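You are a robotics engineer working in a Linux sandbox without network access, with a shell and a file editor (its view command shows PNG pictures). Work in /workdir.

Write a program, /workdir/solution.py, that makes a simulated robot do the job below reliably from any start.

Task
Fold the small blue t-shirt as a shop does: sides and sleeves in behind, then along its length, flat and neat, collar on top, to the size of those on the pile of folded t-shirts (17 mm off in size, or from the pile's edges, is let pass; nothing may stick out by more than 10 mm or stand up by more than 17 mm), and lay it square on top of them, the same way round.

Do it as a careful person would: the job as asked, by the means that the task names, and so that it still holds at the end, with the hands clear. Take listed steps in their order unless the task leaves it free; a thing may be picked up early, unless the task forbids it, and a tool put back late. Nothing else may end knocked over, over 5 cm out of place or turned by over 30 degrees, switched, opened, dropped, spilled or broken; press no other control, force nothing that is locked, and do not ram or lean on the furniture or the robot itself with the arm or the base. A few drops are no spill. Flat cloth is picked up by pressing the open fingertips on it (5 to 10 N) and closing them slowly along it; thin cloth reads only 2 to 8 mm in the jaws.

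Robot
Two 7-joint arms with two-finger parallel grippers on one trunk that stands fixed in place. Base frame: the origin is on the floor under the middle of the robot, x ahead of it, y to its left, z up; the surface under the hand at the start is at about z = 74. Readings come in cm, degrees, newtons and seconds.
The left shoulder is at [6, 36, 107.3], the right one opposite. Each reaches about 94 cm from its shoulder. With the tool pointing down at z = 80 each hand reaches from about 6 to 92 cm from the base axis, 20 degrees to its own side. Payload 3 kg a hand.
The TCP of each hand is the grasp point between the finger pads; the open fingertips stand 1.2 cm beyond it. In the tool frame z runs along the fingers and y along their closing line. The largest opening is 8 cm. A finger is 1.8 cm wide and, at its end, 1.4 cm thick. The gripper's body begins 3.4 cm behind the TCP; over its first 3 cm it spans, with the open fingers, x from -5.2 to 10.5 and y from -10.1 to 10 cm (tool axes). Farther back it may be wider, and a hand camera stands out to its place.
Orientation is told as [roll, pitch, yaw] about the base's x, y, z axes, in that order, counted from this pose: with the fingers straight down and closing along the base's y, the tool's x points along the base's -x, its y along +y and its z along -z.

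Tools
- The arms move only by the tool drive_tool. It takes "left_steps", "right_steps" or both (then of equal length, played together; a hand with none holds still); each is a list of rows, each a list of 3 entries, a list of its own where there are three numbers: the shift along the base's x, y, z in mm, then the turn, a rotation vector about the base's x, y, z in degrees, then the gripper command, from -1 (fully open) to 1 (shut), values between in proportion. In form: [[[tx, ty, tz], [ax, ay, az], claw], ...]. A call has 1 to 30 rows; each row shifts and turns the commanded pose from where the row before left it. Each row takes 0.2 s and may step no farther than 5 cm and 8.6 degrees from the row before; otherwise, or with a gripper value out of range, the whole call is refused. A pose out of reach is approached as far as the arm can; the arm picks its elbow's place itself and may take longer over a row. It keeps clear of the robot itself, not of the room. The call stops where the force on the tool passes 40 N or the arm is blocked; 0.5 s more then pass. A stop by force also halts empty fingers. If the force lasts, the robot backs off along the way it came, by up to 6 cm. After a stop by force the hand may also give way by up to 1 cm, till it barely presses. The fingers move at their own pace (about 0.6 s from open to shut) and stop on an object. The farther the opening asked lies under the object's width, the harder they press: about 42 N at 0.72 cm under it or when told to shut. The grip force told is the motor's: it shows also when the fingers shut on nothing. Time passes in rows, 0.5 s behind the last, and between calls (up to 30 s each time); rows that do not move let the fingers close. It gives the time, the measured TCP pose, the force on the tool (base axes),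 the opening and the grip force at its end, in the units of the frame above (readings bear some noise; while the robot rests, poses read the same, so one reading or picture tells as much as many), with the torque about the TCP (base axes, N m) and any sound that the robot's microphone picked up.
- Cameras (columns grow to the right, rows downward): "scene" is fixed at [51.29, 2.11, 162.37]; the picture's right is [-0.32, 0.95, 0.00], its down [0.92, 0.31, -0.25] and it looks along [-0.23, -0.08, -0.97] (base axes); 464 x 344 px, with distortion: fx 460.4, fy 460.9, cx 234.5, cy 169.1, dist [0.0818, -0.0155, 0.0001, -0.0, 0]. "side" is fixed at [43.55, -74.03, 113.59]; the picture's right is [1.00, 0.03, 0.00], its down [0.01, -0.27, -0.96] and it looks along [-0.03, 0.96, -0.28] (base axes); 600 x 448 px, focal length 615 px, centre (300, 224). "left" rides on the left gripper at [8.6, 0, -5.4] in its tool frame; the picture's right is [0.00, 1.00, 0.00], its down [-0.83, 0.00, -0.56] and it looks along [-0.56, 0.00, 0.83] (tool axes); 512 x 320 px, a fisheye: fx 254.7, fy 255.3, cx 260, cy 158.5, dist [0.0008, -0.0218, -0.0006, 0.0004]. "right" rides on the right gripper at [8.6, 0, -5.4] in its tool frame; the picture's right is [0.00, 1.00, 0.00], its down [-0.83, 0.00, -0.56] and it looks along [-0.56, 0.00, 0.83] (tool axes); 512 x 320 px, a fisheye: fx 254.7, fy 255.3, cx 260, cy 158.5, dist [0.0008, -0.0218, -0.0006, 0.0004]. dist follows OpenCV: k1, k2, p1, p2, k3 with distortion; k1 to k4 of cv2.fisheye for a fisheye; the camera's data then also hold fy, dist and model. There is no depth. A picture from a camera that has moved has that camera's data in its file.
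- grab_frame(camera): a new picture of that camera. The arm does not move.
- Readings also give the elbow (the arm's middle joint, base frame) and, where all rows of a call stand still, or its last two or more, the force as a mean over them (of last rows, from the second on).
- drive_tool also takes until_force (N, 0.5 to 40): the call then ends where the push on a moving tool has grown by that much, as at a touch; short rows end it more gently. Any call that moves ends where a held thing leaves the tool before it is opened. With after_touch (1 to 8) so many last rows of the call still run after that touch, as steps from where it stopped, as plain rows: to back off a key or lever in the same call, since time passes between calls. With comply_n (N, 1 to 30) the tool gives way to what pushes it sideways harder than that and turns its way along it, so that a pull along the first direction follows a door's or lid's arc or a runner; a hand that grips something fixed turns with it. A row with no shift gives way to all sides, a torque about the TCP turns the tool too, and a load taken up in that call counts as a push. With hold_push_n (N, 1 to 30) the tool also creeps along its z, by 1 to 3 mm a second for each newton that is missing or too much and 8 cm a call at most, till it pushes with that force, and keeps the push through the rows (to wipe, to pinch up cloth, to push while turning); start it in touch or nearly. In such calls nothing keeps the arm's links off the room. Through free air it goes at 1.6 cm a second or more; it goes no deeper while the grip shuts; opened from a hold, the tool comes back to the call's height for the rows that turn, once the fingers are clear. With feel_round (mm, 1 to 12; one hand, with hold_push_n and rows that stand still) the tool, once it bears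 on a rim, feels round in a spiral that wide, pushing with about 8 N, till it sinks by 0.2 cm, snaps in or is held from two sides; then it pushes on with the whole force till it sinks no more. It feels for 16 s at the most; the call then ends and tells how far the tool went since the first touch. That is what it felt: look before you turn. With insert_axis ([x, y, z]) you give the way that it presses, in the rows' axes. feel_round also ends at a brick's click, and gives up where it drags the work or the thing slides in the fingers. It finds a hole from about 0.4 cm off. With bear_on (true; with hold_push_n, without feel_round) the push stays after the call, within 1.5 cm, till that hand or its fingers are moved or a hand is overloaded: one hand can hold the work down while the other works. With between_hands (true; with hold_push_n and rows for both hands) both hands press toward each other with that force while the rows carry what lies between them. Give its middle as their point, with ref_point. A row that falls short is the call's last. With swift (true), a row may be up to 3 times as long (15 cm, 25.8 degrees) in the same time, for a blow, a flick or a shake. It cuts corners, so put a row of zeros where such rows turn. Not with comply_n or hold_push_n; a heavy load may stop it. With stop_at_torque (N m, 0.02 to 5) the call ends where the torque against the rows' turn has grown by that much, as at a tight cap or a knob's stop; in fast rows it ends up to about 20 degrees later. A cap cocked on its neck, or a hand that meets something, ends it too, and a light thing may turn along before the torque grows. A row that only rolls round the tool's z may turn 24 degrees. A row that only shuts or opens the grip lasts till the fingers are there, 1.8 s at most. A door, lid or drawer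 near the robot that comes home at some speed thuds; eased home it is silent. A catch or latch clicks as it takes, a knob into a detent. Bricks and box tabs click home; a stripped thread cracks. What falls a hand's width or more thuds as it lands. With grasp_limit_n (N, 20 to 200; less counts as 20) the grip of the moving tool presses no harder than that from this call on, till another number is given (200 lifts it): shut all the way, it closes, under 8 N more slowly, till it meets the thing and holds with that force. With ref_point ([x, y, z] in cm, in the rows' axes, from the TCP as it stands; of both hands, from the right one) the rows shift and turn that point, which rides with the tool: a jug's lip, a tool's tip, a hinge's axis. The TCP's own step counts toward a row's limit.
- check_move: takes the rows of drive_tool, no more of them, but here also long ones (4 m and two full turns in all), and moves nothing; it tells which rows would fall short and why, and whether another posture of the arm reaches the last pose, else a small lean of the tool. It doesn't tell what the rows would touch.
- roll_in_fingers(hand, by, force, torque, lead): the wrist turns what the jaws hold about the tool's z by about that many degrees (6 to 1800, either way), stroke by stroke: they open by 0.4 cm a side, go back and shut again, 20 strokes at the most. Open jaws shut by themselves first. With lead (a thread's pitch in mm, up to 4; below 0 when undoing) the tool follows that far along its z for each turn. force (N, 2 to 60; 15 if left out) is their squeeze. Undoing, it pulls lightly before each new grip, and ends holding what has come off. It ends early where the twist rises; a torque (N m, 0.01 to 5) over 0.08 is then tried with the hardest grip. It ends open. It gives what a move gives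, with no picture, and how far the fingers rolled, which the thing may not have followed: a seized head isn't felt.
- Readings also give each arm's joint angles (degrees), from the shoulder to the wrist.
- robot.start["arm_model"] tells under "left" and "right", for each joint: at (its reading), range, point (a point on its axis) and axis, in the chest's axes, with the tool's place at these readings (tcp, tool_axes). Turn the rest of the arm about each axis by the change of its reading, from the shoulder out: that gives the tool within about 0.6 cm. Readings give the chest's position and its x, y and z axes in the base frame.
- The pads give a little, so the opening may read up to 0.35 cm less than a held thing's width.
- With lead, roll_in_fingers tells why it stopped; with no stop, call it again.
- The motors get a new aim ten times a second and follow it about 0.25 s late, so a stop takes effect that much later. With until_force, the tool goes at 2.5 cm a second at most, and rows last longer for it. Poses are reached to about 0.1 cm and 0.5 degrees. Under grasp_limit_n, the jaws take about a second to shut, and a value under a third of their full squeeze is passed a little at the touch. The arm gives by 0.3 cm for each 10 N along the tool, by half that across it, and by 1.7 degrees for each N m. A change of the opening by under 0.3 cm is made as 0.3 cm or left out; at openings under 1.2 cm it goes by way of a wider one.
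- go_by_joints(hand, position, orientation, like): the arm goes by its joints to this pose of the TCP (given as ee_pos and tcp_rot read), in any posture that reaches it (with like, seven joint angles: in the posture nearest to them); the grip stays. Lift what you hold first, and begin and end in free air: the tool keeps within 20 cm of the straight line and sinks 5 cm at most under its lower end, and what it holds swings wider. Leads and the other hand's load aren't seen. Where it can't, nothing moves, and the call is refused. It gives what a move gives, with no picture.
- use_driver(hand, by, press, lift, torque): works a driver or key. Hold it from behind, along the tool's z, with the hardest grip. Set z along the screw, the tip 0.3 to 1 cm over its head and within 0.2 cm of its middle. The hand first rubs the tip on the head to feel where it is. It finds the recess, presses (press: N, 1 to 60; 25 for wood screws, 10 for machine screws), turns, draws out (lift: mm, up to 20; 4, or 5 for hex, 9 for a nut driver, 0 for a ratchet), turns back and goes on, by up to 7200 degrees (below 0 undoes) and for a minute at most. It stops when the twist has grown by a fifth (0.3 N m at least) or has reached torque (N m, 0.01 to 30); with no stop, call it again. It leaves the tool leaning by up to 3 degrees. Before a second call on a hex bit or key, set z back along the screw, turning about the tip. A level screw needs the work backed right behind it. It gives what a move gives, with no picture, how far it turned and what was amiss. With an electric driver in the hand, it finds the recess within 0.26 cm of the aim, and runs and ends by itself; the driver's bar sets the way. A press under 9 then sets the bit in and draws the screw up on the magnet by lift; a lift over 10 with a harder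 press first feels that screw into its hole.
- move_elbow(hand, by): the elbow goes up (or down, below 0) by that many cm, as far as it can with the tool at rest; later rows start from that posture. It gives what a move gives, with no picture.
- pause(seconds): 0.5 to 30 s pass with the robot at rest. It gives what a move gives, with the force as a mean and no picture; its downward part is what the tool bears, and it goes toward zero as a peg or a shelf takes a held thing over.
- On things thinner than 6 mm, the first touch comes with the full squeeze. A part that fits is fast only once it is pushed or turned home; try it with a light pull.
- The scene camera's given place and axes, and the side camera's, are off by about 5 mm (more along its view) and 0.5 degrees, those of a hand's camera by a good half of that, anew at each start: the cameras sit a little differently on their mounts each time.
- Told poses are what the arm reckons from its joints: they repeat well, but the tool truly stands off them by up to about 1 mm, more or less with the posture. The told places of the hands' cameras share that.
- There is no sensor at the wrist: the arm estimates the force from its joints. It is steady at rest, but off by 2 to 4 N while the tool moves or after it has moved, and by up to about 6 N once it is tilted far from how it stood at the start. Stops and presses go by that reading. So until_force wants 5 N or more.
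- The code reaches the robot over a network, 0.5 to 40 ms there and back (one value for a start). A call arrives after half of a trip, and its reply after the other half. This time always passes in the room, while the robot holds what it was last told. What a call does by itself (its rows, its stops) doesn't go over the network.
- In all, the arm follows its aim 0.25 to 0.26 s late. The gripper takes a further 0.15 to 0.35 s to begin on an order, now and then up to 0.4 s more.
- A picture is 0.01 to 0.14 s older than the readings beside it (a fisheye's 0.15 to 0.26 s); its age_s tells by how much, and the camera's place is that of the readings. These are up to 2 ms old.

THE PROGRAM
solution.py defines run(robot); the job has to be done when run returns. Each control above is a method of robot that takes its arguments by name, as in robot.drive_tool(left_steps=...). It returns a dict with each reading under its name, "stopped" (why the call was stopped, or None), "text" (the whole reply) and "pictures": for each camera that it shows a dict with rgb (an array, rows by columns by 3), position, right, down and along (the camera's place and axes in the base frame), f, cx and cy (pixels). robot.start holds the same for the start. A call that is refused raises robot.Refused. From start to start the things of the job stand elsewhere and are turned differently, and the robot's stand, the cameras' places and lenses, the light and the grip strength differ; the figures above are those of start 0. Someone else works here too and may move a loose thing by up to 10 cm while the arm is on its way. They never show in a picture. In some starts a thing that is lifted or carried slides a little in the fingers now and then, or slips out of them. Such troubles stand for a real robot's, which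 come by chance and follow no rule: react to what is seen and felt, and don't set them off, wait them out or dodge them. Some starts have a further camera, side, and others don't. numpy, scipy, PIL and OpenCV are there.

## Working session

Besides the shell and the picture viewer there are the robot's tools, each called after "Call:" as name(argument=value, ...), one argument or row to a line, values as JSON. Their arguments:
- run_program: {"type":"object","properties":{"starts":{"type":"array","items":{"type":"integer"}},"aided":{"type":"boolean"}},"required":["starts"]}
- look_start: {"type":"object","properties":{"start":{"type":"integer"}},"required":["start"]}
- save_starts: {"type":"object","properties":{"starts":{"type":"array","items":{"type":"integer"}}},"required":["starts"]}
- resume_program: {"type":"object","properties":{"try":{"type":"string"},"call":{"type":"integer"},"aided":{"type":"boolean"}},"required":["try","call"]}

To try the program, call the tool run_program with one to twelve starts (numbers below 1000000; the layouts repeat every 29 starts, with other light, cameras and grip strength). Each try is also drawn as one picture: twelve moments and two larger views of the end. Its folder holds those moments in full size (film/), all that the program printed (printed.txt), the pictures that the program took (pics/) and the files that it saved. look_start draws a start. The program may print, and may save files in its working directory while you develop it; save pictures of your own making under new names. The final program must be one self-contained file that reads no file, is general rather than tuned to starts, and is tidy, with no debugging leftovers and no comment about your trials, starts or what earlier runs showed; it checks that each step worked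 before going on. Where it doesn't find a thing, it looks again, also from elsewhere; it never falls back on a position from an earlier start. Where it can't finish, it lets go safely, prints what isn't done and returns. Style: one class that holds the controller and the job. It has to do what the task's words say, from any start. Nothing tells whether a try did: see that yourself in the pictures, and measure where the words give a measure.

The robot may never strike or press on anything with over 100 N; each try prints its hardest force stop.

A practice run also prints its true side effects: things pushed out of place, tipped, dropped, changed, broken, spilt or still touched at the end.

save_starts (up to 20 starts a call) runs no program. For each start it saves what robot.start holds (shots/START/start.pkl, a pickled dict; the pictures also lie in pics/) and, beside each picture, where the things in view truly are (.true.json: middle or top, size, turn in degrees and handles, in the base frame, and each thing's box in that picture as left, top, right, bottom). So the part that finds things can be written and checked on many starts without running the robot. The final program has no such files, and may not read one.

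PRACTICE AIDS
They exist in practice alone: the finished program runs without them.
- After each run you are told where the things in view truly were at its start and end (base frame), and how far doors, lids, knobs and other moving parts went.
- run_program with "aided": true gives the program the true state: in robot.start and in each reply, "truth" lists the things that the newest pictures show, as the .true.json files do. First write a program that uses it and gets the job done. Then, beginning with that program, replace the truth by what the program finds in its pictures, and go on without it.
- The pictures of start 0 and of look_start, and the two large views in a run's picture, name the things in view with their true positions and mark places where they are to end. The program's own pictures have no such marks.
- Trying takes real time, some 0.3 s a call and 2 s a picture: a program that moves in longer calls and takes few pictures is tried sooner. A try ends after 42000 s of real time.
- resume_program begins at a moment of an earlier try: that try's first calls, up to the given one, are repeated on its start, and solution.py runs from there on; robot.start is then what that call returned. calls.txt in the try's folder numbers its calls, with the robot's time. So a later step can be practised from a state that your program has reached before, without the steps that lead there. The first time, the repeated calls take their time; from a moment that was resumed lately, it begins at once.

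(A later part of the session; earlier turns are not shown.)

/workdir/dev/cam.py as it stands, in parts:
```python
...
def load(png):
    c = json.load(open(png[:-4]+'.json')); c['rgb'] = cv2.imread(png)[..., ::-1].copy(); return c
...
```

View /tmp/m.png

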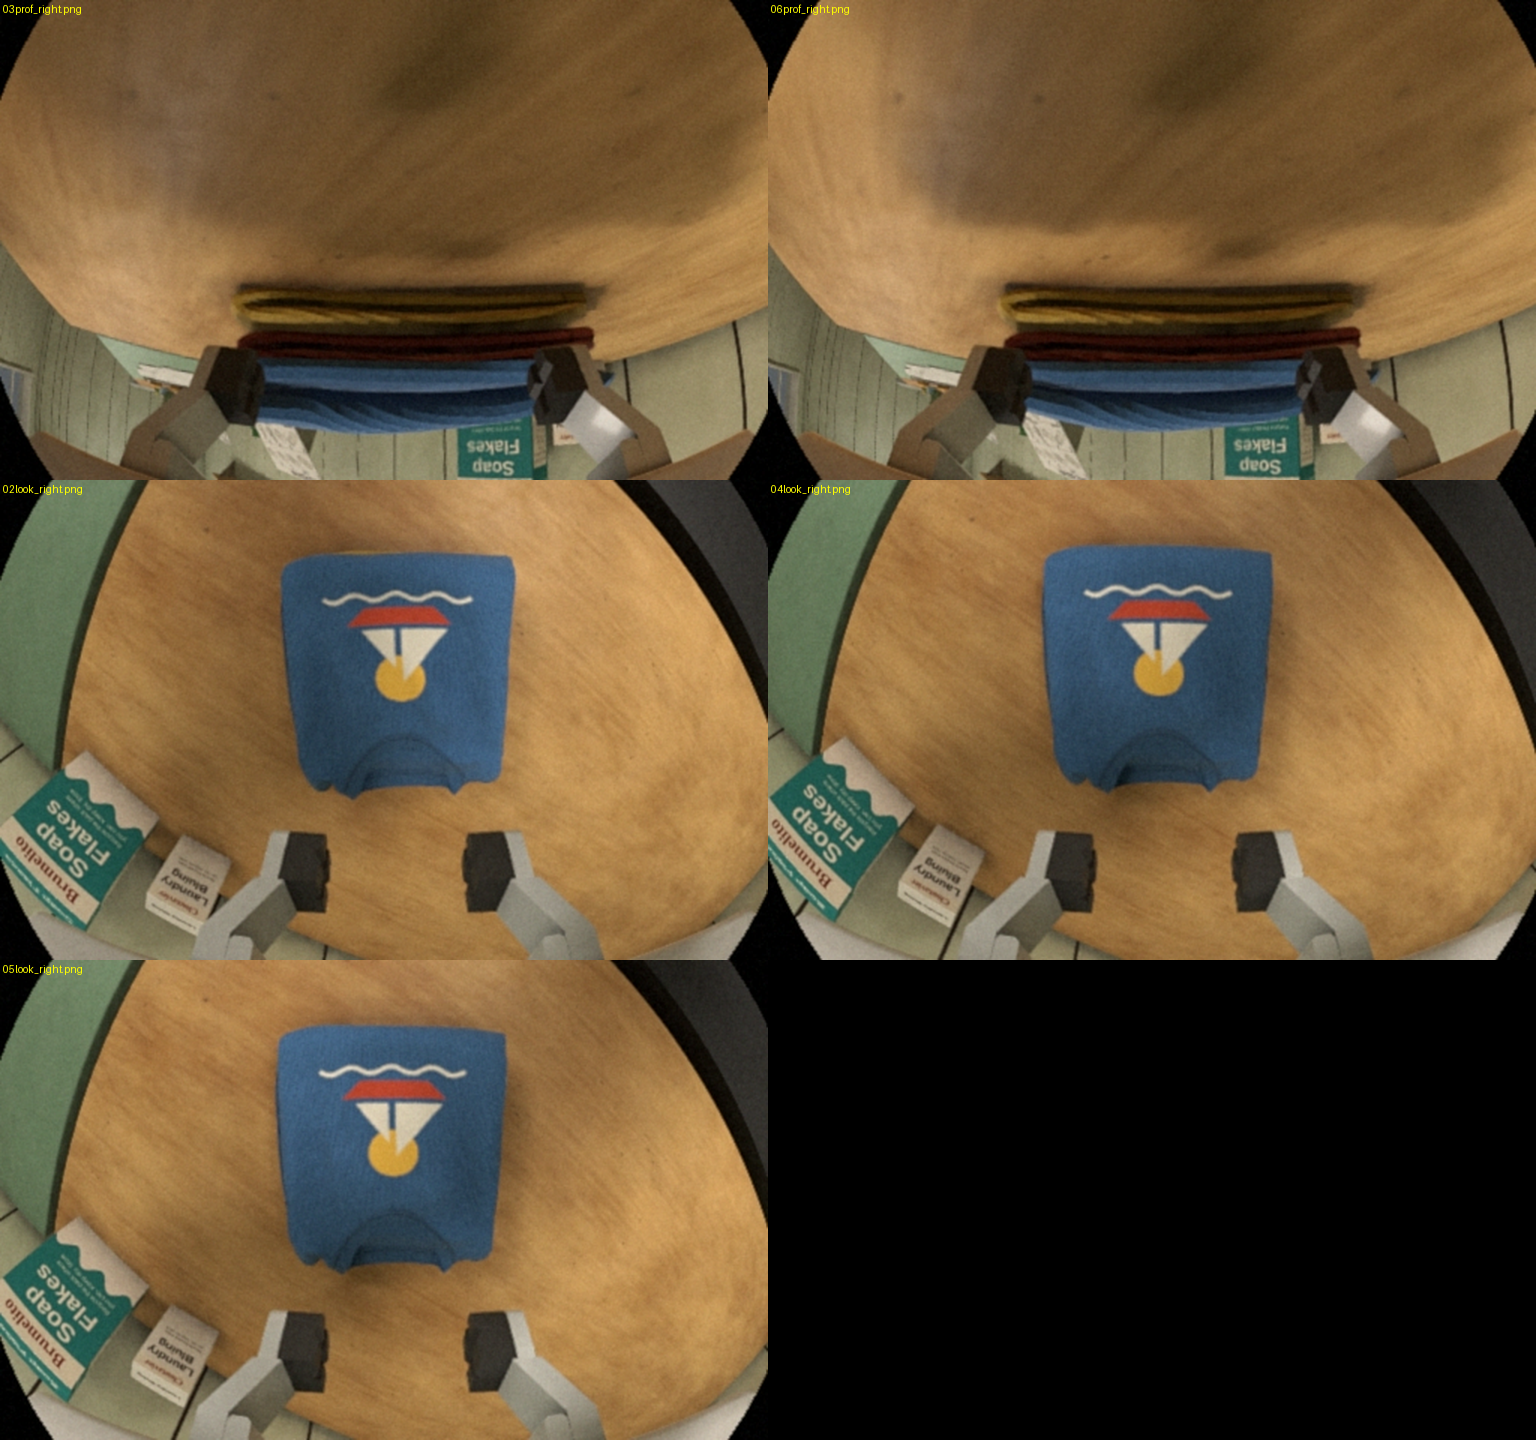

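```bash
cd /workdir; for s in 30 71 60 48; do echo "== $s"; grep -B7 -A1 -m1 -E '^(STOP|EXC)' runs/012_start$s/log.txt | cut -c1-700; done; cat dev/layouts.py | head -40
```

```text
== 30
  t=38.7  |l [31.14, 1.35, 75.46] err[ 0.01 -0.24  0.36] F[0.9, -1.9, 13.0] o0.34 g10 |r [62.83, -8.79, 75.41] err[0.13 0.04 0.31] F[-0.3, -0.3, 8.2] o0.27 g8
    J [22.72, 23.4, 132.41] [29.9, 25.7, 17.8, 144.4, -37.8, 16.4, 80.8] [31.82, -26.41, 124.9] [18.4, 42.8, 6.8, 107.4, -4.0, 29.0, 19.0]
pinch [(0.34, 10.1), (0.27, 8.1)]
  t=42.2  |l [31.39, 9.09, 76.31] err[-0.01  0.06  0.01] F[0.1, 0.9, 1.8] o0.30 g10 |r [63.62, 16.3, 76.42] err[-0.01  0.02 -0.18] F[-1.1, 2.1, -0.8] o0.27 g8
    J [22.08, 27.29, 134.29] [21.6, 19.8, 15.1, 155.5, -43.4, 7.5, 77.2] [30.31, -14.61, 111.4] [40.6, 68.2, 2.9, 55.2, -3.4, 56.5, 55.6]
  t=44.2 the right hand fell short |r [64.3, 20.32, 76.9] err[0. 0. 0.] F[-1.5, 2.3, -0.6] o2.96 g0 |l [31.61, 14.07, 79.26] err[0. 0. 0.] F[0.9, -0.9, -0.5] o3.00 g0
    J [28.81, -13.09, 102.48] [45.0, 83.8, 0.0, 26.4, -5.1, 67.1, 59.0] [18.39, 31.0, 137.09] [6.9, 10.2, 25.0, 164.0, -33.0, 8.1, 62.5]
STOP {'right': array([ 64.47,  20.19,  83.6 , -12.12,   0.  ,   0.  ,   3.  ]), 'left': array([31.55, 13.02, 83.3 , -2.12,  0.  ,  0.  ,  3.  ])} t: 44.2
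left_ee_pos: [31.61, 14.07, 79.26]
== 71
  t=147.1  |r [51.87, -12.69, 75.94] err[ 0.15 -0.12  0.19] F[-2.0, -1.4, 8.6] o0.59 g22
    J [22.11, -18.23, 129.5] [55.8, 33.5, -23.6, 130.9, 43.1, 20.0, 33.2]
pinch [(0.59, 21.7)]
  t=151.2  |r [31.79, -38.3, 80.52] err[ 0.06 -0.14 -0.08] F[2.4, 2.9, 2.9] o0.52 g42
    J [9.09, -15.19, 132.29] [104.5, 35.4, -81.2, 171.2, 86.4, 34.9, -22.2]
  t=152.8 the right hand fell short |r [29.73, -41.13, 80.57] err[0. 0. 0.] F[-1.6, 2.1, 1.5] o3.03 g0
    J [9.18, -13.39, 130.59] [103.0, 40.5, -82.5, 173.7, 90.3, 40.0, -29.4]
STOP {'right': array([ 29.26, -41.3 ,  87.6 , -38.16,   0.  ,   0.  ,   3.  ])} t: 152.8
left_ee_pos: [59.96, 42.73, 101.04]
== 60
    J [26.5, 32.19, 132.39] [-2.5, 26.8, 34.9, 105.6, -19.0, 53.6, -58.3] [16.62, -33.31, 138.11] [18.6, 4.9, -5.8, 131.7, 0.8, 43.6, -68.5]
  look 12
  Tblue [52.6 -8.3 74.6] [[29.7, -8.2, 75.6], [31.2, -2.4, 75.5], [62.7, -14.8, 75.6], [64.3, -4.8, 74.7]] [ 72.3 -11.7  74.2] top 76.1 [[70.2, -20.2, 75.0], [73.3, -2.6, 74.6], [31.4, 3.9, 75.2], [28.5, -13.5, 75.0]]
  Tred [ 53.  -50.2  77.1] -13.0
strip [29.07 -4.83 -8.91] 0.91 [18.69 17.78]
  t=77.4 stopped in row 1 (left hand): the arm was blocked; the commanded pose is now the measured one |l [61.79, 5.36, 95.13] err[0. 0. 0.] F[0.4, -0.8, 1.3] o4.58 g0 |r [56.78, -24.54, 95.1] err[0. 0. 0.] F[-1.9, -0.4, 2.5] o4.58 g0
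    J [35.09, 45.09, 119.1] [-32.9, 66.7, 84.5, 101.3, -68.1, 80.5, -33.8] [16.62, -33.31, 138.11] [18.6, 4.9, -5.8, 131.7, 0.8, 43.5, -68.4]
STOP {'left': array([ 71.63,  -3.91,  75.3 , -98.91,  -2.96,   0.46,   4.6 ]), 'right': array([ 69.3 , -18.73,  75.3 ,  81.09,  -2.96,   0.46,   4.6 ])} t: 77.4
left_ee_pos: [61.79, 5.36, 95.13]
== 48
    J [35.5, -24.19, 114.9] [26.2, 62.5, -17.6, 56.1, 17.3, 63.4, 3.1]
  t=143.7  |r [78.2, -14.09, 98.83] err[ 0.1  -0.15 -0.16] F[0.0, 0.1, -0.4] o4.00 g0
    J [32.49, -25.0, 123.01] [27.7, 47.3, -18.5, 61.0, 14.1, 76.3, 4.0]
  look 22
  Tblue [ 81.6 -12.6  75.1] [[87.4, -6.5, 75.0], [90.5, -14.0, 74.9], [84.3, -8.0, 74.6], [85.7, -14.7, 75.0]] [92.1 -7.4 74.7] top 77.3 [[75.9, -25.0, 75.6], [95.3, -16.5, 74.7], [87.3, 0.5, 74.1], [68.3, -7.8, 75.8]]
  Tred [ 62.  -37.5  77.1] 6.0
blue [ 82.29 -12.16  22.32] 23.38 20.22
EXC Traceback (most recent call last):
  File "solution.py", line 806, in run
LAYOUTS = [(27.4, 2.9, -9.6, 37.5, -51.8, -5.0), (29.9, 15.8, -2.4, 42.2, -36.5, -29.0), (27.6, -10.0, -2.4, 53.0, -50.2, -13.0), (30.4, 15.4, -7.5, 42.9, -31.1, -24.0), (31.3, 3.7, -2.0, 50.8, -43.1, -10.0), (32.8, 10.6, 2.6, 51.0, -31.2, 18.0), (30.4, 12.5, -14.3, 53.9, -33.4, 28.0), (37.5, 12.6, 11.7, 59.4, -35.4, -31.0), (34.4, -1.3, -1.6, 54.1, -39.0, 26.0), (25.6, -8.6, 7.1, 44.1, -41.2, -5.0), (29.1, 8.6, 1.8, 40.0, -41.6, -1.0), (29.8, 17.6, -16.0, 49.8, -40.1, -21.0), (25.9, 7.9, 12.1, 50.1, -36.8, 11.0), (27.3, 20.3, -7.9, 38.6, -29.9, 11.0), (32.7, -5.0, -1.4, 46.3, -40.3, -11.0), (33.9, -1.8, 6.5, 44.4, -49.2, 28.0), (26.4, -3.0, -8.1, 48.4, -56.6, -1.0), (26.2, -5.5, 1.9, 45.8, -50.6, -23.0), (34.0, 8.3, 0.3, 59.5, -39.7, -14.0), (37.3, 5.7, -1.0, 62.0, -37.5, 6.0), (24.2, 1.2, 0.3, 39.1, -43.6, -7.0), (32.8, 9.7, -13.2, 55.3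, -45.4, 12.0), (33.0, 4.6, -3.8, 48.0, -40.6, 16.0), (23.2, -7.2, 2.2, 52.7, -48.4, 15.0), (20.1, 6.7, 0.2, 51.4, -38.6, 34.0), (31.7, 7.9, -21.1, 51.5, -50.7, 6.0), (35.4, 1.3, -0.8, 57.0, -43.8, -2.0), (36.0, 14.2, 3.1, 61.4, -34.7, 2.0), (23.9, -3.6, 6.7, 45.5, -37.0, -1.0)]
```

```bash
cd /workdir && python - <<'E'
import pickle, numpy as np
d=pickle.load(open('shots/0/start.pkl','rb'))
np.set_printoptions(precision=3,suppress=True)
print(d.keys())
import pprint; pprint.pprint(d['arm_model']['right'],width=200)
print(d['text'][:1500])
E
nproc; free -g | head -2
```

```text
dict_keys(['stopped', 'text', 't', 'left_ee_pos', 'left_tcp_rot', 'left_contact_force', 'left_wrist_torque', 'left_opening', 'left_grasp_force', 'left_joint angles', 'left_elbow', 'right_ee_pos', 'right_tcp_rot', 'right_contact_force', 'right_wrist_torque', 'right_opening', 'right_grasp_force', 'right_joint angles', 'right_elbow', 'chest position', 'chest axes', 'pictures', 'arm_model'])
{'at': [7.65, -4.01, 5.03, 130.36, 0.45, 53.63, 12.42],
 'axis': [[0.0, 0.0, 1.0], [-0.1331, 0.9911, 0.0], [-0.0693, -0.0093, 0.9976], [-0.2192, 0.9757, -0.0061], [0.7865, 0.173, -0.5928], [-0.2146, 0.9767, 0.0003], [0.0001, 0.0003, -1.0]],
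 'point': [[6.0, -36.0, 0.0], [6.0, -36.0, 0.0], [3.81, -36.29, 31.52], [11.84, -34.49, 32.1], [46.8, -26.73, 15.98], [46.8, -26.73, 15.98], [55.4, -24.84, 5.28]],
 'range': [[-164.0, 164.0], [-99.0, 99.0], [-164.0, 164.0], [6.0, 174.0], [-164.0, 164.0], [-33.0, 179.0], [-209.0, 119.0]],
 'slides': [False, False, False, False, False, False, False],
 'tcp': [55.4, -24.84, -4.72],
 'tool_axes': [[-1.0, 0.0005, -0.0001], [0.0005, 1.0, 0.0003], [0.0001, 0.0003, -1.0]]}
t: 0.0
left_ee_pos: [56.68, 13.84, 99.56]
left_tcp_rot: [0.0, 0.0, -0.1]
left_contact_force: [0.0, 0.0, 0.0]
left_wrist_torque: [0.0, 0.0, 0.0]
left_opening: 8.01
left_grasp_force: 0.1
left_joint angles: [18.4, 5.8, 5.3, 123.0, -0.7, 51.2, 24.0]
left_elbow: [16.6, 31.71, 137.89]
right_ee_pos: [55.38, -24.87, 102.58]
right_tcp_rot: [0.0, 0.0, -0.1]
right_contact_force: [0.0, 0.0, 0.0]
right_wrist_torque: [0.0, 0.0, 0.0]
right_opening: 8.01
right_grasp_force: 0.1
right_joint angles: [7.6, -4.0, 5.0, 130.4, 0.5, 53.6, 12.4]
right_elbow: [11.79, -34.52, 139.39]
chest position: [-0.01, 0.02, 107.29]
chest axes: [[1.0, -0.0004, 0.0], [0.0004, 1.0, 0.0], [0.0, 0.0, 1.0]]
2
               total        used        free      shared  buff/cache   available
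Mem:               3           0           3           0           0           3
```

```bash
cd /workdir && for s in 46 48 64 65 71 82; do echo "== $s"; grep -A12 -E '^strip \[.*\] 0\.[0-9]+ \[' runs/012_start$s/log.txt | grep -v Tb | grep -v Tr | cut -c1-210 | head -11; done; echo; grep -A30 -m1 '^STOP' runs/012_start60/log.txt | cut -c1-200 | head -30; tail -5 runs/012_start60/calls.txt
```

```text
== 46
strip [27.88 -4.58  2.43] 0.89 [20.2  19.39]
  t=80.4  |l [69.54, 4.69, 75.53] err[ 0.12 -0.    0.23] F[-0.3, 2.6, 4.9] o4.61 g1 |r [70.15, -10.32, 75.47] err[ 0.09 -0.03  0.17] F[-2.4, -0.1, 6.7] o4.61 g1
    J [35.6, 27.3, 118.0] [11.4, 57.0, 18.5, 81.0, -19.3, 47.9, -52.2] [35.01, -27.9, 119.9] [12.8, 52.8, 10.5, 86.8, -11.0, 44.3, -64.8]
  t=87.2  |l [67.23, 4.56, 75.59] err[ 0.1  -0.04  0.29] F[-0.4, 2.0, 7.5] o0.40 g44 |r [67.92, -10.43, 75.58] err[ 0.16 -0.04  0.28] F[1.1, 0.8, 6.8] o0.39 g16
    J [35.0, 27.58, 119.71] [11.1, 53.6, 18.8, 87.6, -19.4, 44.8, -50.5] [34.2, -28.11, 121.8] [12.7, 49.3, 10.7, 93.7, -11.3, 40.5, -63.8]
pinch [(0.4, 43.8), (0.39, 16.4)]
  t=90.6  |l [30.86, 3.0, 76.68] err[ 0.07 -0.05 -0.02] F[-0.2, 1.6, 3.1] o0.39 g44 |r [31.43, -11.97, 76.72] err[-0.   -0.04  0.02] F[-1.1, 0.3, 2.6] o0.39 g16
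    J [21.69, 24.7, 133.59] [28.4, 22.0, 17.3, 149.5, -34.6, 11.1, -9.1] [20.2, -26.91, 135.32] [29.8, 16.5, 5.9, 160.5, -31.9, 3.4, -25.2]
  t=92.8  |l [26.84, 2.88, 83.6] err[ 0.04 -0.   -0.1 ] F[0.7, 0.5, -1.2] o2.99 g0 |r [27.43, -12.16, 83.61] err[-0.   -0.06 -0.09] F[-0.4, -0.2, 0.7] o2.98 g0
    J [13.5, 28.3, 138.12] [17.4, 5.5, 38.1, 157.5, -10.1, 18.6, -22.8] [8.39, -30.39, 139.39] [17.9, -5.2, 33.5, 170.0, 11.3, 14.4, -52.0]
  t=97.2  |l [60.03, 28.88, 101.06] err[ 0.03  0.07 -0.14] F[-0.5, -0.9, -1.2] o3.89 g0 |r [34.84, -4.26, 99.5] err[ 0.01  0.02 -0.13] F[-0.6, -2.1, 2.5] o3.98 g0
== 48
strip [36.71  2.95 -0.92] 0.81 [20.95 19.52]
  t=78.6  |l [78.76, 9.7, 75.48] err[ 0.03 -0.07  0.17] F[-1.6, -0.6, 6.8] o4.60 g1 |r [78.53, -5.35, 75.49] err[ 0.04 -0.12  0.15] F[0.2, -1.3, 3.5] o4.56 g0
    J [38.19, 30.59, 106.89] [-1.0, 80.5, 46.3, 47.8, -48.8, 69.1, -56.8] [36.58, -24.7, 106.1] [16.9, 77.8, 13.0, 39.3, -10.5, 65.7, -64.5]
  t=81.4  |l [76.48, 9.67, 75.52] err[ 0.05 -0.14  0.22] F[-0.2, -1.8, 6.9] o0.37 g37 |r [76.28, -5.18, 75.61] err[0.09 0.01 0.31] F[0.5, 0.4, 5.9] o0.39 g37
    J [38.51, 33.6, 109.41] [-6.7, 76.3, 48.3, 60.7, -52.2, 65.7, -51.7] [36.6, -25.1, 111.0] [16.5, 69.2, 12.3, 55.3, -11.9, 59.2, -61.7]
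pinch [(0.37, 37.1), (0.39, 36.8)]
  t=84.8  |l [40.49, 10.28, 77.08] err[-0.01 -0.11 -0.12] F[-0.4, -1.7, 0.7] o0.36 g37 |r [40.19, -4.65, 77.27] err[-0.07 -0.04  0.07] F[-0.4, 0.3, 1.4] o0.37 g36
    J [29.98, 40.9, 128.9] [-27.1, 38.5, 52.4, 142.0, -69.8, 31.7, -6.1] [23.51, -25.6, 132.8] [25.2, 24.2, 13.6, 141.7, -20.8, 15.5, -31.3]
  t=87.5  |l [36.59, 10.31, 84.05] err[ 0.09 -0.14 -0.15] F[-2.7, -0.9, 1.9] o2.96 g0 |r [36.26, -4.65, 84.18] err[ 0.   -0.11 -0.02] F[0.6, -1.4, -0.4] o2.97 g0
    J [23.29, 42.1, 134.29] [-45.2, 27.6, 75.3, 152.0, -55.3, 33.0, -12.3] [16.5, -28.52, 137.32] [20.6, 9.1, 23.6, 149.6, -9.5, 22.2, -36.2]
  t=92.3  |l [60.03, 35.67, 101.12] err[ 0.03 -0.13 -0.08] F[-1.1, -1.0, -0.2] o4.06 g0 |r [44.03, 2.7, 99.63] err[ 0.04 -0.13  0.  ] F[1.0, -0.6, 0.4] o3.97 g0
== 64
strip [ 33.94  15.31 -17.06] 0.86 [19.7  18.77]
  t=91.6  |l [76.22, 10.27, 75.58] err[0.02 0.08 0.28] F[0.6, -0.8, 8.7] o4.62 g1 |r [71.93, -4.12, 75.5] err[0.13 0.03 0.2 ] F[-2.0, 1.5, 5.3] o4.60 g1
    J [37.6, 30.1, 112.91] [4.3, 66.9, 25.2, 64.0, -27.6, 58.0, -75.3] [35.69, -25.49, 116.09] [16.2, 60.1, 12.8, 73.2, -11.9, 50.1, -42.2]
  t=98.3  |l [74.06, 10.93, 75.71] err[0.06 0.06 0.41] F[1.7, -0.8, 7.7] o0.46 g10 |r [69.78, -3.37, 75.59] err[0.18 0.1  0.29] F[1.5, 1.1, 5.9] o0.36 g32
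    J [37.21, 31.5, 115.72] [1.8, 61.7, 25.5, 74.5, -28.2, 52.7, -73.4] [35.1, -25.4, 117.8] [16.6, 57.0, 13.0, 79.2, -12.0, 47.5, -40.5]
pinch [(0.46, 9.7), (0.36, 32.5)]
  t=101.8  |l [40.24, 21.24, 76.59] err[-0.06  0.03 -0.11] F[2.3, -1.4, 5.2] o0.46 g10 |r [35.93, 6.97, 76.77] err[0.03 0.1  0.07] F[-0.6, 0.4, 1.5] o0.36 g33
    J [24.09, 34.59, 134.5] [-2.9, 19.4, 16.4, 155.5, -41.7, 7.6, -52.9] [23.12, -20.41, 130.31] [36.9, 30.9, 15.4, 130.0, -21.4, 21.1, -2.6]
  t=104.8  |l [36.51, 22.4, 83.53] err[ 0.03  0.02 -0.17] F[2.3, 0.9, -0.1] o2.96 g0 |r [32.28, 8.01, 83.57] err[ 0.2  -0.03 -0.13] F[-0.9, 1.4, -0.9] o2.96 g0
    J [11.4, 31.3, 139.2] [-25.0, -3.9, 52.4, 167.5, 13.0, 15.1, -92.1] [18.61, -23.0, 134.51] [36.4, 19.6, 21.2, 134.5, -15.4, 28.0, -2.6]
  t=109.3  |l [59.99, 43.98, 101.08] err[-0.01 -0.02 -0.12] F[1.8, 0.0, 0.5] o3.95 g0 |r [41.48, 12.97, 99.67] err[ 0.09 -0.06  0.04] F[0.2, 2.9, -0.6] o3.86 g0
== 65
strip [33.96  5.17  1.79] 0.7 [18.7  19.93]
  t=89.0  |l [75.77, 13.91, 75.58] err[ 0.17 -0.07  0.28] F[-1.9, -0.2, 8.6] o4.59 g0 |r [76.05, -1.01, 75.51] err[-0.02  0.01  0.18] F[-0.6, 1.5, 4.7] o4.62 g0
    J [37.69, 33.0, 114.81] [-1.4, 63.6, 26.9, 71.6, -28.9, 54.2, -57.8] [36.41, -24.1, 107.29] [15.7, 76.4, 22.8, 44.3, -21.7, 64.2, -59.8]
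  t=91.9  |l [73.57, 13.86, 75.65] err[ 0.27 -0.04  0.35] F[-0.8, 0.4, 7.1] o0.37 g35 |r [73.79, -0.96, 75.6] err[0.02 0.13 0.3 ] F[0.3, 3.2, 7.3] o0.37 g35
    J [37.11, 33.72, 116.91] [-2.7, 59.7, 27.0, 79.5, -29.5, 50.6, -55.7] [36.5, -25.01, 111.3] [14.2, 69.4, 22.3, 57.8, -22.9, 59.1, -56.2]
pinch [(0.37, 35.4), (0.37, 35.1)]
  t=95.4  |l [37.5, 12.76, 76.64] err[ 0.11 -0.02 -0.06] F[-0.8, 0.3, 3.1] o0.37 g35 |r [37.75, -2.11, 76.78] err[-0.11  0.1   0.08] F[-1.5, 0.7, 3.0] o0.37 g35
    J [24.59, 31.61, 133.81] [3.8, 21.8, 22.7, 151.8, -45.2, 11.2, -18.7] [25.11, -26.4, 132.0] [18.3, 27.1, 22.5, 140.1, -35.2, 17.4, -19.3]
  t=98.3  |l [33.55, 12.67, 83.46] err[ 0.16  0.02 -0.24] F[1.1, 0.7, -2.9] o2.96 g0 |r [33.93, -2.34, 83.68] err[ 0.07 -0.   -0.02] F[-2.2, -0.4, 1.5] o2.96 g0
    J [13.31, 31.1, 138.8] [-19.7, 1.8, 58.7, 163.0, -4.4, 16.0, -45.2] [18.1, -28.88, 136.79] [9.5, 12.2, 37.3, 148.8, -19.2, 22.5, -27.7]
  t=103.2  |l [60.12, 38.25, 100.93] err[ 0.12 -0.21 -0.27] F[-0.4, -0.2, -2.1] o4.08 g0 |r [41.25, 5.38, 99.58] err[ 0.01 -0.02 -0.05] F[-1.0, 0.5, 1.8] o3.98 g0
== 71
strip [32.45 10.17 -2.29] 0.91 [19.64 18.94]
  t=90.9  |l [74.69, 16.02, 75.52] err[0.07 0.03 0.22] F[0.6, 0.8, 7.4] o4.62 g1 |r [74.06, 0.96, 75.55] err[ 0.04 -0.05  0.24] F[-2.3, 2.2, 4.6] o4.55 g0
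    J [37.59, 35.89, 115.6] [-7.9, 62.8, 32.6, 77.1, -35.9, 53.7, -59.4] [35.51, -22.21, 109.58] [22.3, 71.6, 11.1, 50.5, -9.4, 61.0, -57.0]
  t=97.3  |l [72.43, 15.97, 75.6] err[ 0.11 -0.12  0.3 ] F[1.4, -0.4, 7.5] o0.41 g42 |r [71.8, 1.12, 75.61] err[0.08 0.02 0.31] F[1.7, 1.2, 5.5] o0.63 g6
    J [37.11, 37.1, 117.39] [-10.7, 59.7, 34.2, 84.6, -38.2, 50.5, -56.3] [35.09, -22.39, 113.31] [22.2, 65.1, 10.9, 63.0, -10.1, 55.0, -54.7]
pinch [(0.41, 42.3), (0.63, 6.4)]
  t=100.8  |l [37.45, 17.45, 76.66] err[-0.02 -0.03 -0.04] F[1.2, 0.5, 5.2] o0.41 g42 |r [36.8, 2.44, 76.73] err[-0.07 -0.05  0.03] F[-1.5, 2.8, 1.9] o0.63 g5
    J [24.59, 35.1, 134.09] [-8.4, 21.1, 26.2, 154.8, -56.9, 10.7, -19.9] [22.6, -21.79, 131.59] [35.7, 27.6, 12.6, 136.0, -19.3, 17.9, -22.5]
  t=103.7  |l [33.48, 17.68, 83.59] err[ 0.01  0.04 -0.11] F[0.3, 0.1, -0.4] o3.00 g0 |r [32.93, 2.6, 83.73] err[ 0.06 -0.05  0.03] F[-0.9, 1.4, -2.1] o3.03 g0
    J [8.6, 28.52, 139.0] [-29.6, -7.5, 70.7, 167.7, 25.8, 16.0, -76.7] [17.09, -25.3, 136.1] [33.5, 14.0, 19.9, 142.8, -11.6, 24.4, -24.4]
  t=107.8  |l [59.96, 42.81, 101.01] err[-0.04  0.05 -0.19] F[0.4, -0.7, 0.1] o4.00 g0 |r [40.48, 9.81, 99.66] err[-0.04 -0.04  0.03] F[0.3, 0.6, 0.6] o4.03 g0
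== 82
strip [27.74  3.08  4.34] 0.87 [19.84 18.66]
  t=80.8  |l [68.97, 13.73, 75.53] err[0.02 0.   0.23] F[-0.2, -0.3, 6.2] o4.58 g0 |r [70.19, -1.17, 75.53] err[0.1  0.06 0.23] F[-2.0, 0.3, 4.0] o4.64 g1
    J [35.71, 33.4, 120.71] [-1.4, 52.1, 23.5, 92.7, -25.5, 43.9, -52.4] [35.4, -24.7, 116.02] [17.1, 60.4, 15.5, 73.1, -15.7, 51.3, -58.8]
  t=83.5  |l [66.71, 13.5, 75.6] err[ 0.05 -0.05  0.3 ] F[0.6, -0.3, 7.9] o0.35 g30 |r [67.89, -1.24, 75.62] err[0.1  0.16 0.32] F[-0.8, 1.1, 4.1] o0.46 g31
    J [34.91, 33.6, 122.19] [-1.7, 49.2, 23.6, 98.6, -26.0, 40.9, -50.7] [34.82, -25.01, 118.2] [16.8, 56.4, 15.6, 80.9, -16.2, 47.6, -57.1]
pinch [(0.35, 30.5), (0.46, 30.6)]
  t=87.0  |l [30.85, 10.88, 76.68] err[-0.15  0.03 -0.02] F[1.1, -0.9, 4.9] o0.35 g31 |r [32.13, -3.98, 76.76] err[-0.01  0.13  0.06] F[-2.0, 0.3, 3.2] o0.46 g30
    J [21.99, 28.79, 134.81] [15.9, 18.3, 18.1, 157.9, -47.3, 7.3, -5.8] [21.39, -24.7, 133.8] [30.1, 21.3, 14.4, 149.9, -30.0, 10.5, -21.2]
  t=89.3  |l [27.0, 10.65, 83.53] err[-0.01  0.1  -0.17] F[2.0, -0.7, 0.3] o3.06 g0 |r [28.25, -4.31, 83.67] err[ 0.1   0.1  -0.03] F[-0.7, 0.2, -2.3] o2.96 g0
    J [7.89, 29.21, 139.23] [-0.7, -5.2, 55.7, 168.2, 16.5, 15.5, -47.0] [13.1, -28.6, 138.3] [20.7, 4.2, 32.6, 158.6, -7.2, 17.8, -34.2]
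  t=93.7  |l [59.92, 36.81, 101.04] err[-0.08  0.   -0.16] F[0.1, -1.2, -0.1] o3.95 g0 |r [35.13, 3.68, 99.61] err[-0.    0.04 -0.02] F[-0.9, -0.4, -0.3] o3.97 g0

STOP {'left': array([ 71.63,  -3.91,  75.3 , -98.91,  -2.96,   0.46,   4.6 ]), 'right': array([ 69.3 , -18.73,  75.3 ,  81.09,  -2.96,   0.46,   4.6 ])} t: 77.4
left_ee_pos: [61.79, 5.36, 95.13]
left_tcp_rot: [0.2, 0.1, -99.1]
left_contact_force: [0.4, -0.8, 1.3]
left_wrist_torque: [0.0, 0.07, -0.05]
left_opening: 4.58
left_grasp_force: 0.2
left_joint angles: [-32.9, 66.7, 84.5, 101.3, -68.1, 80.5, -33.8]
left_elbow: [35.09, 45.09, 119.1]
right_ee_pos: [56.78, -24.54, 95.1]
right_tcp_rot: [0.2, 0.0, 80.5]
right_contact_force: [-1.9, -0.4, 2.5]
right_wrist_torque: [-0.01, -0.11, -0.07]
right_opening: 4.58
right_grasp_force: 0.0
right_joint angles: [18.6, 4.9, -5.8, 131.7, 0.8, 43.5, -68.4]
right_elbow: [16.62, -33.31, 138.11]
left joints allow 
EXC Traceback (most recent call last):
  File "solution.py", line 519, in grasp
    self.pinch({hand: grips[hand] for hand in free}, height - 0.07 * attempt)
    ~~~~~~~~~~^^^^^^^^^^^^^^^^^^^^^^^^^^^^^^^^^^^^^^^^^^^^^^^^^^^^^^^^^^^^^^^
  File "solution.py", line 799, in pinch
    r = super().pinch(grips, *a, **k); self.snap('pinch', *grips); log('pinch', [(self.state[h+'_opening'], self.state[h+'_grasp_force']) for h in grips]); return r
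  File "solution.py", line 499, in pinch
    self.move(**{hand: [self.changed(grip, up=height + above) for above in (5, 2.3, 1.2, 0.7, 0.4, 0.2, 0)]
    ~~~~~~~~~^^^^^^^^^^^^^^^^^^^^^^^^^^^^^^^^^^^^^^^^^^^^^^^^^^^^^^^^^^^^^^^^^^^^^^^^^^^^^^^^^^^^^^^^^^^^^^
                 for hand, grip in grips.items()})
                 ^^^^^^^^^^^^^^^^^^^^^^^^^^^^^^^^^
  File "solution.py", line 189, in move
52 75.0 s grab_frame
53 75.0 s grab_frame
54 77.4 s drive_tool
55 77.4 s grab_frame
56 77.4 s grab_frame
```

View /workdir/runs/012_start60/film.png

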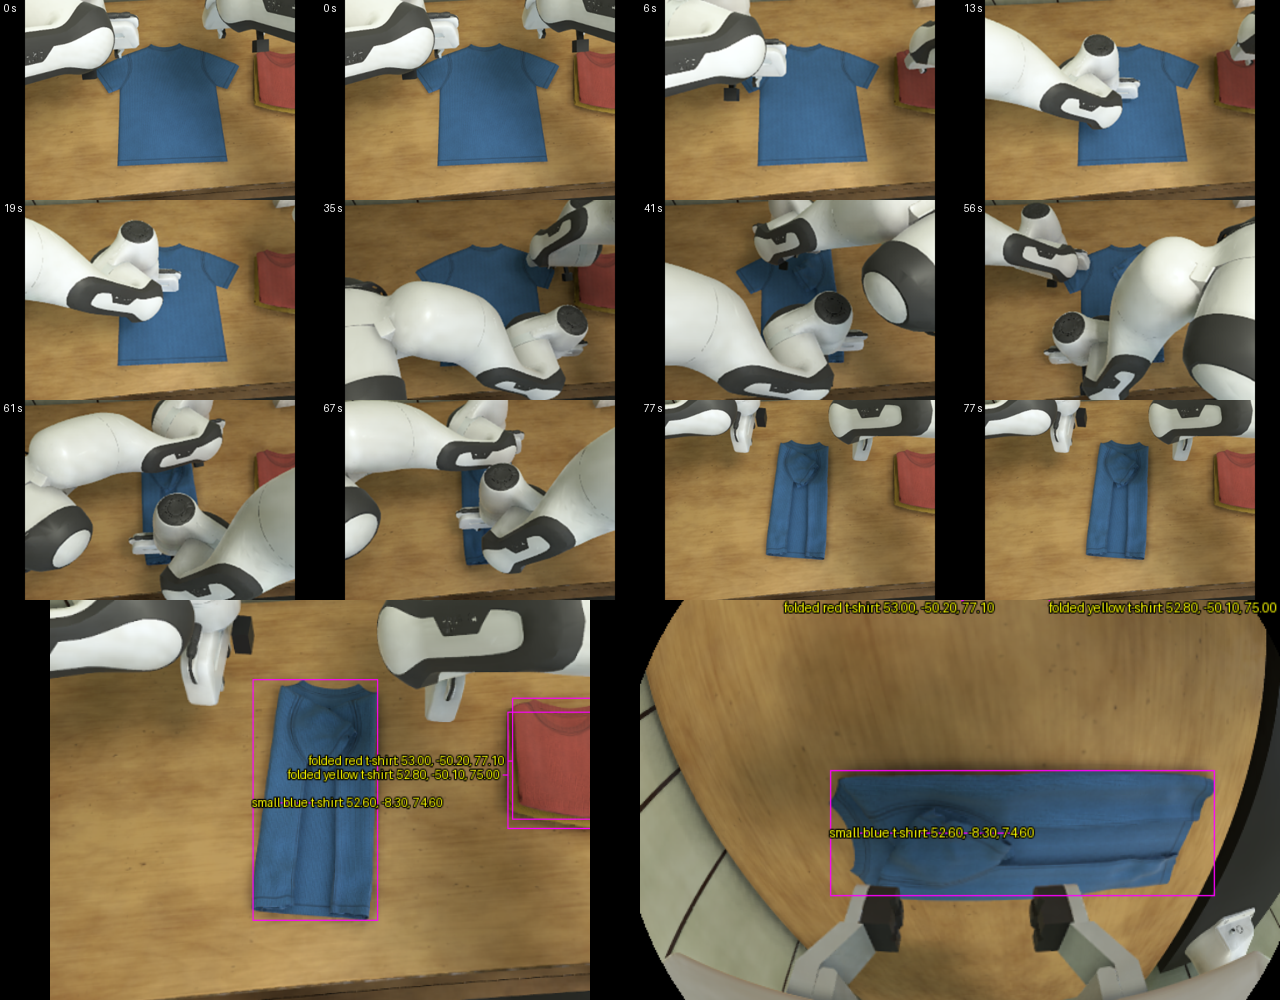

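```bash
cd /workdir && grep -E '^(side|inspect|close look|felt)' runs/012_start*/log.txt | sed 's/runs.012_start//; s/.log.txt//' | awk '{printf "%s | ", $0} NR%4==0{print ""}' | cut -c1-260; echo; grep -E '^(blue|red|stage)' runs/012_start48/log.txt; grep -E '^(blue|red|stage)' runs/012_start65/log.txt; grep -h -o 'stopped[^|]*' runs/01[012]*/log.txt | sed 's/[0-9.]\+/N/g' | sort | uniq -c | sort -rn | head
```

```text
30:inspect [30.07 15.38 -2.41] 0.98 | 30:felt 74.29 77.77 | 30:inspect [30.02 15.35 -2.33] 0.97 | 30:close look [29.96 15.54 -2.12] 0.85 | 
46:inspect [25.86 -5.53  1.98] 0.94 | 46:felt 74.23 77.77 | 46:inspect [25.92 -5.54  1.9 ] 0.93 | 46:close look [26.17 -5.54  1.69] 0.94 | 
46:inspect [26.13 -5.79  1.62] 0.95 | 46:side right [-9.52 -0.38] 10.75 | 46:close look [26.15 -6.    1.27] 0.89 | 46:inspect [26.2  -5.57  2.13] 0.88 | 
46:side left [11.22 -1.54] 11.2 | 48:inspect [37.14  5.54 -0.71] 0.97 | 48:felt 74.17 78.06 | 48:inspect [37.09  5.52 -0.61] 0.97 | 
48:close look [37.05  5.67 -0.87] 1.0 | 48:inspect [36.73  5.39 -0.59] 0.85 | 48:side right [-9.66  0.34] 11.28 | 48:close look [36.73  5.24 -0.96] 0.92 | 
48:inspect [36.67  5.37 -0.09] 0.69 | 48:inspect [36.7   5.43 -0.32] 0.76 | 48:side left [11.3  -1.07] 11.23 | 60:inspect [ 27.61 -10.35  -2.24] 0.98 | 
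60:felt 74.24 78.02 | 60:inspect [ 27.62 -10.34  -2.29] 0.98 | 60:close look [ 27.69 -10.19  -2.03] 1.0 | 60:inspect [ 27.54 -11.29  -1.59] 0.98 | 
60:side right [-8.85 -0.52] 9.67 | 60:close look [ 27.54 -11.04  -1.76] 0.93 | 60:inspect [ 27.42 -10.95  -1.25] 0.99 | 60:side left [ 9.48 -0.06] 9.83 | 
64:inspect [ 29.94  12.3  -13.9 ] 0.96 | 64:felt 74.27 77.96 | 64:inspect [ 29.87  12.37 -13.82] 0.96 | 64:inspect [ 29.87  16.07 -13.93] 0.97 | 
64:close look [ 30.16  16.43 -14.38] 0.93 | 64:inspect [ 29.53  15.44 -13.84] 0.96 | 64:side right [-9.04 -0.16] 9.67 | 64:close look [ 29.65  15.56 -13.77] 0.82 | 
64:inspect [ 29.22  15.85 -13.43] 0.97 | 64:side left [9.31 0.07] 9.75 | 65:inspect [37.62 12.36 11.79] 0.85 | 65:felt 74.28 78.03 | 
65:inspect [37.65 12.46 11.75] 0.86 | 65:inspect [35.17  5.47  3.71] 0.84 | 65:close look [35.45  5.76  3.91] 0.85 | 65:inspect [35.35  4.54  4.25] 0.93 | 
65:side right [-8.81  0.06] 10.51 | 65:close look [35.45  4.8   3.96] 0.89 | 65:inspect [35.35  5.68  3.12] 0.91 | 65:side left [ 9.82 -0.57] 10.05 | 
71:inspect [27.1  20.   -7.72] 0.99 | 71:felt 74.23 77.59 | 71:inspect [27.12 20.05 -7.8 ] 0.99 | 71:inspect [28.79 15.38 -3.38] 0.99 | 
71:close look [28.92 15.53 -3.56] 0.9 | 71:inspect [28.87 14.26 -3.34] 0.98 | 71:side right [-8.78 -0.31] 9.92 | 71:close look [28.82 14.65 -3.73] 0.99 | 
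71:inspect [28.89 15.16 -2.91] 0.98 | 71:side left [ 9.73 -0.39] 9.91 | 82:inspect [19.74  6.46  0.03] 0.91 | 82:felt 74.19 77.92 | 
82:inspect [19.62  6.58  0.14] 0.87 | 82:close look [19.87  6.56  0.22] 0.87 | 82:inspect [19.86  5.73 -0.02] 0.96 | 82:side right [-9.13  0.49] 10.13 | 
82:close look [20.13  5.74 -0.13] 0.84 | 82:inspect [20.01  6.22  0.46] 0.85 | 82:side left [10.86 -1.5 ] 10.84 | 

red [ 61.59 -37.44   7.21] 22.03 18.01
red [ 61.55 -37.34   6.96] 21.92 17.98
blue [ 45.08   3.55 178.47] 23.52 20.24
red [ 61.54 -37.34   6.98] 21.94 17.97
stage 0 [ 84.05 -13.21   6.98]
blue [51.96  3.13 29.51] 23.36 20.19
blue [ 81.19 -11.48  23.62] 23.48 20.33
blue [ 81.62 -11.95  23.43] 23.24 20.15
blue [ 82.23 -12.09  22.96] 23.43 20.27
blue [ 82.29 -12.16  22.32] 23.38 20.22
red [ 59.39 -35.33 -30.52] 22.14 18.26
red [ 59.17 -35.42 -30.22] 21.92 18.08
blue [ 43.35   5.61 185.96] 21.2 19.46
red [ 59.2  -35.42 -30.21] 21.93 18.08
stage 30 [ 88.52 -26.15  -0.21]
blue [51.46  5.86  1.8 ] 22.3 19.59
blue [ 88.51 -26.28  -0.49] 22.43 19.63
blue [ 59.79 -35.15 -29.25] 22.27 20.26
blue [ 59.74 -35.13 -29.26] 22.39 20.25
blue [ 59.76 -35.07 -29.19] 22.39 20.25
      8 stopped in row N (left hand): the force on the tool changed by as much as was asked; the commanded pose now lies on the row's line, as far along as the tool got 
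      5 stopped in row N (right hand): the force on the tool changed by as much as was asked; the commanded pose now lies on the row's line, as far along as the tool got 
      4 stopped in row N (right hand): the force on the tool passed its limit at N N (the readings are from after the stop); the commanded pose is now the measured one 
      3 stopped)
      2 stopped': None, 'text': 'every row is in reach', 'every row is in reach': '', 'truth': [{'name': 'small blue t-shirt', 'centre': [N, N, N], 'corners': [[N, -N, N], [N, N, N], [N, N, N], [N, -N, N]], 'top_z': N, 'own_corners': [[N, -N, N], [N, N, N], [N, N, N], [N, -N, N]], 'lies_open': N, 'neck': [N, N, N]}, {'name': 'folded red t-shirt', 'centre': [N, -N, N], 'size': [N, N, N], 'yaw': -N, 'tilt': N, 'foot_top_z': [N, N]}, {'name': 'folded yellow t-shirt', 'centre': [N, -N, N], 'size': [N, N, N], 'yaw': -N, 'tilt': N, 'foot_top_z': [N, N]}]}
      2 stopped in row N (right hand): the force on the tool passed its limit at N N (the readings are from after the stop) (hand on the other arm); the commanded pose is now the measured one 
      1 stopped in row N (left hand): the force on the tool passed its limit at N N (the readings are from after the stop); the commanded pose is now the measured one 
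      1 stopped in row N (left hand): the arm was blocked; the commanded pose is now the measured one 
      1 stopped in row N (left hand): the arm was blocked; the commanded pose is now the measured one
      1 stopped in row N (left hand): the arm was blocked (arm near the other arm); the commanded pose is now the measured one 
```

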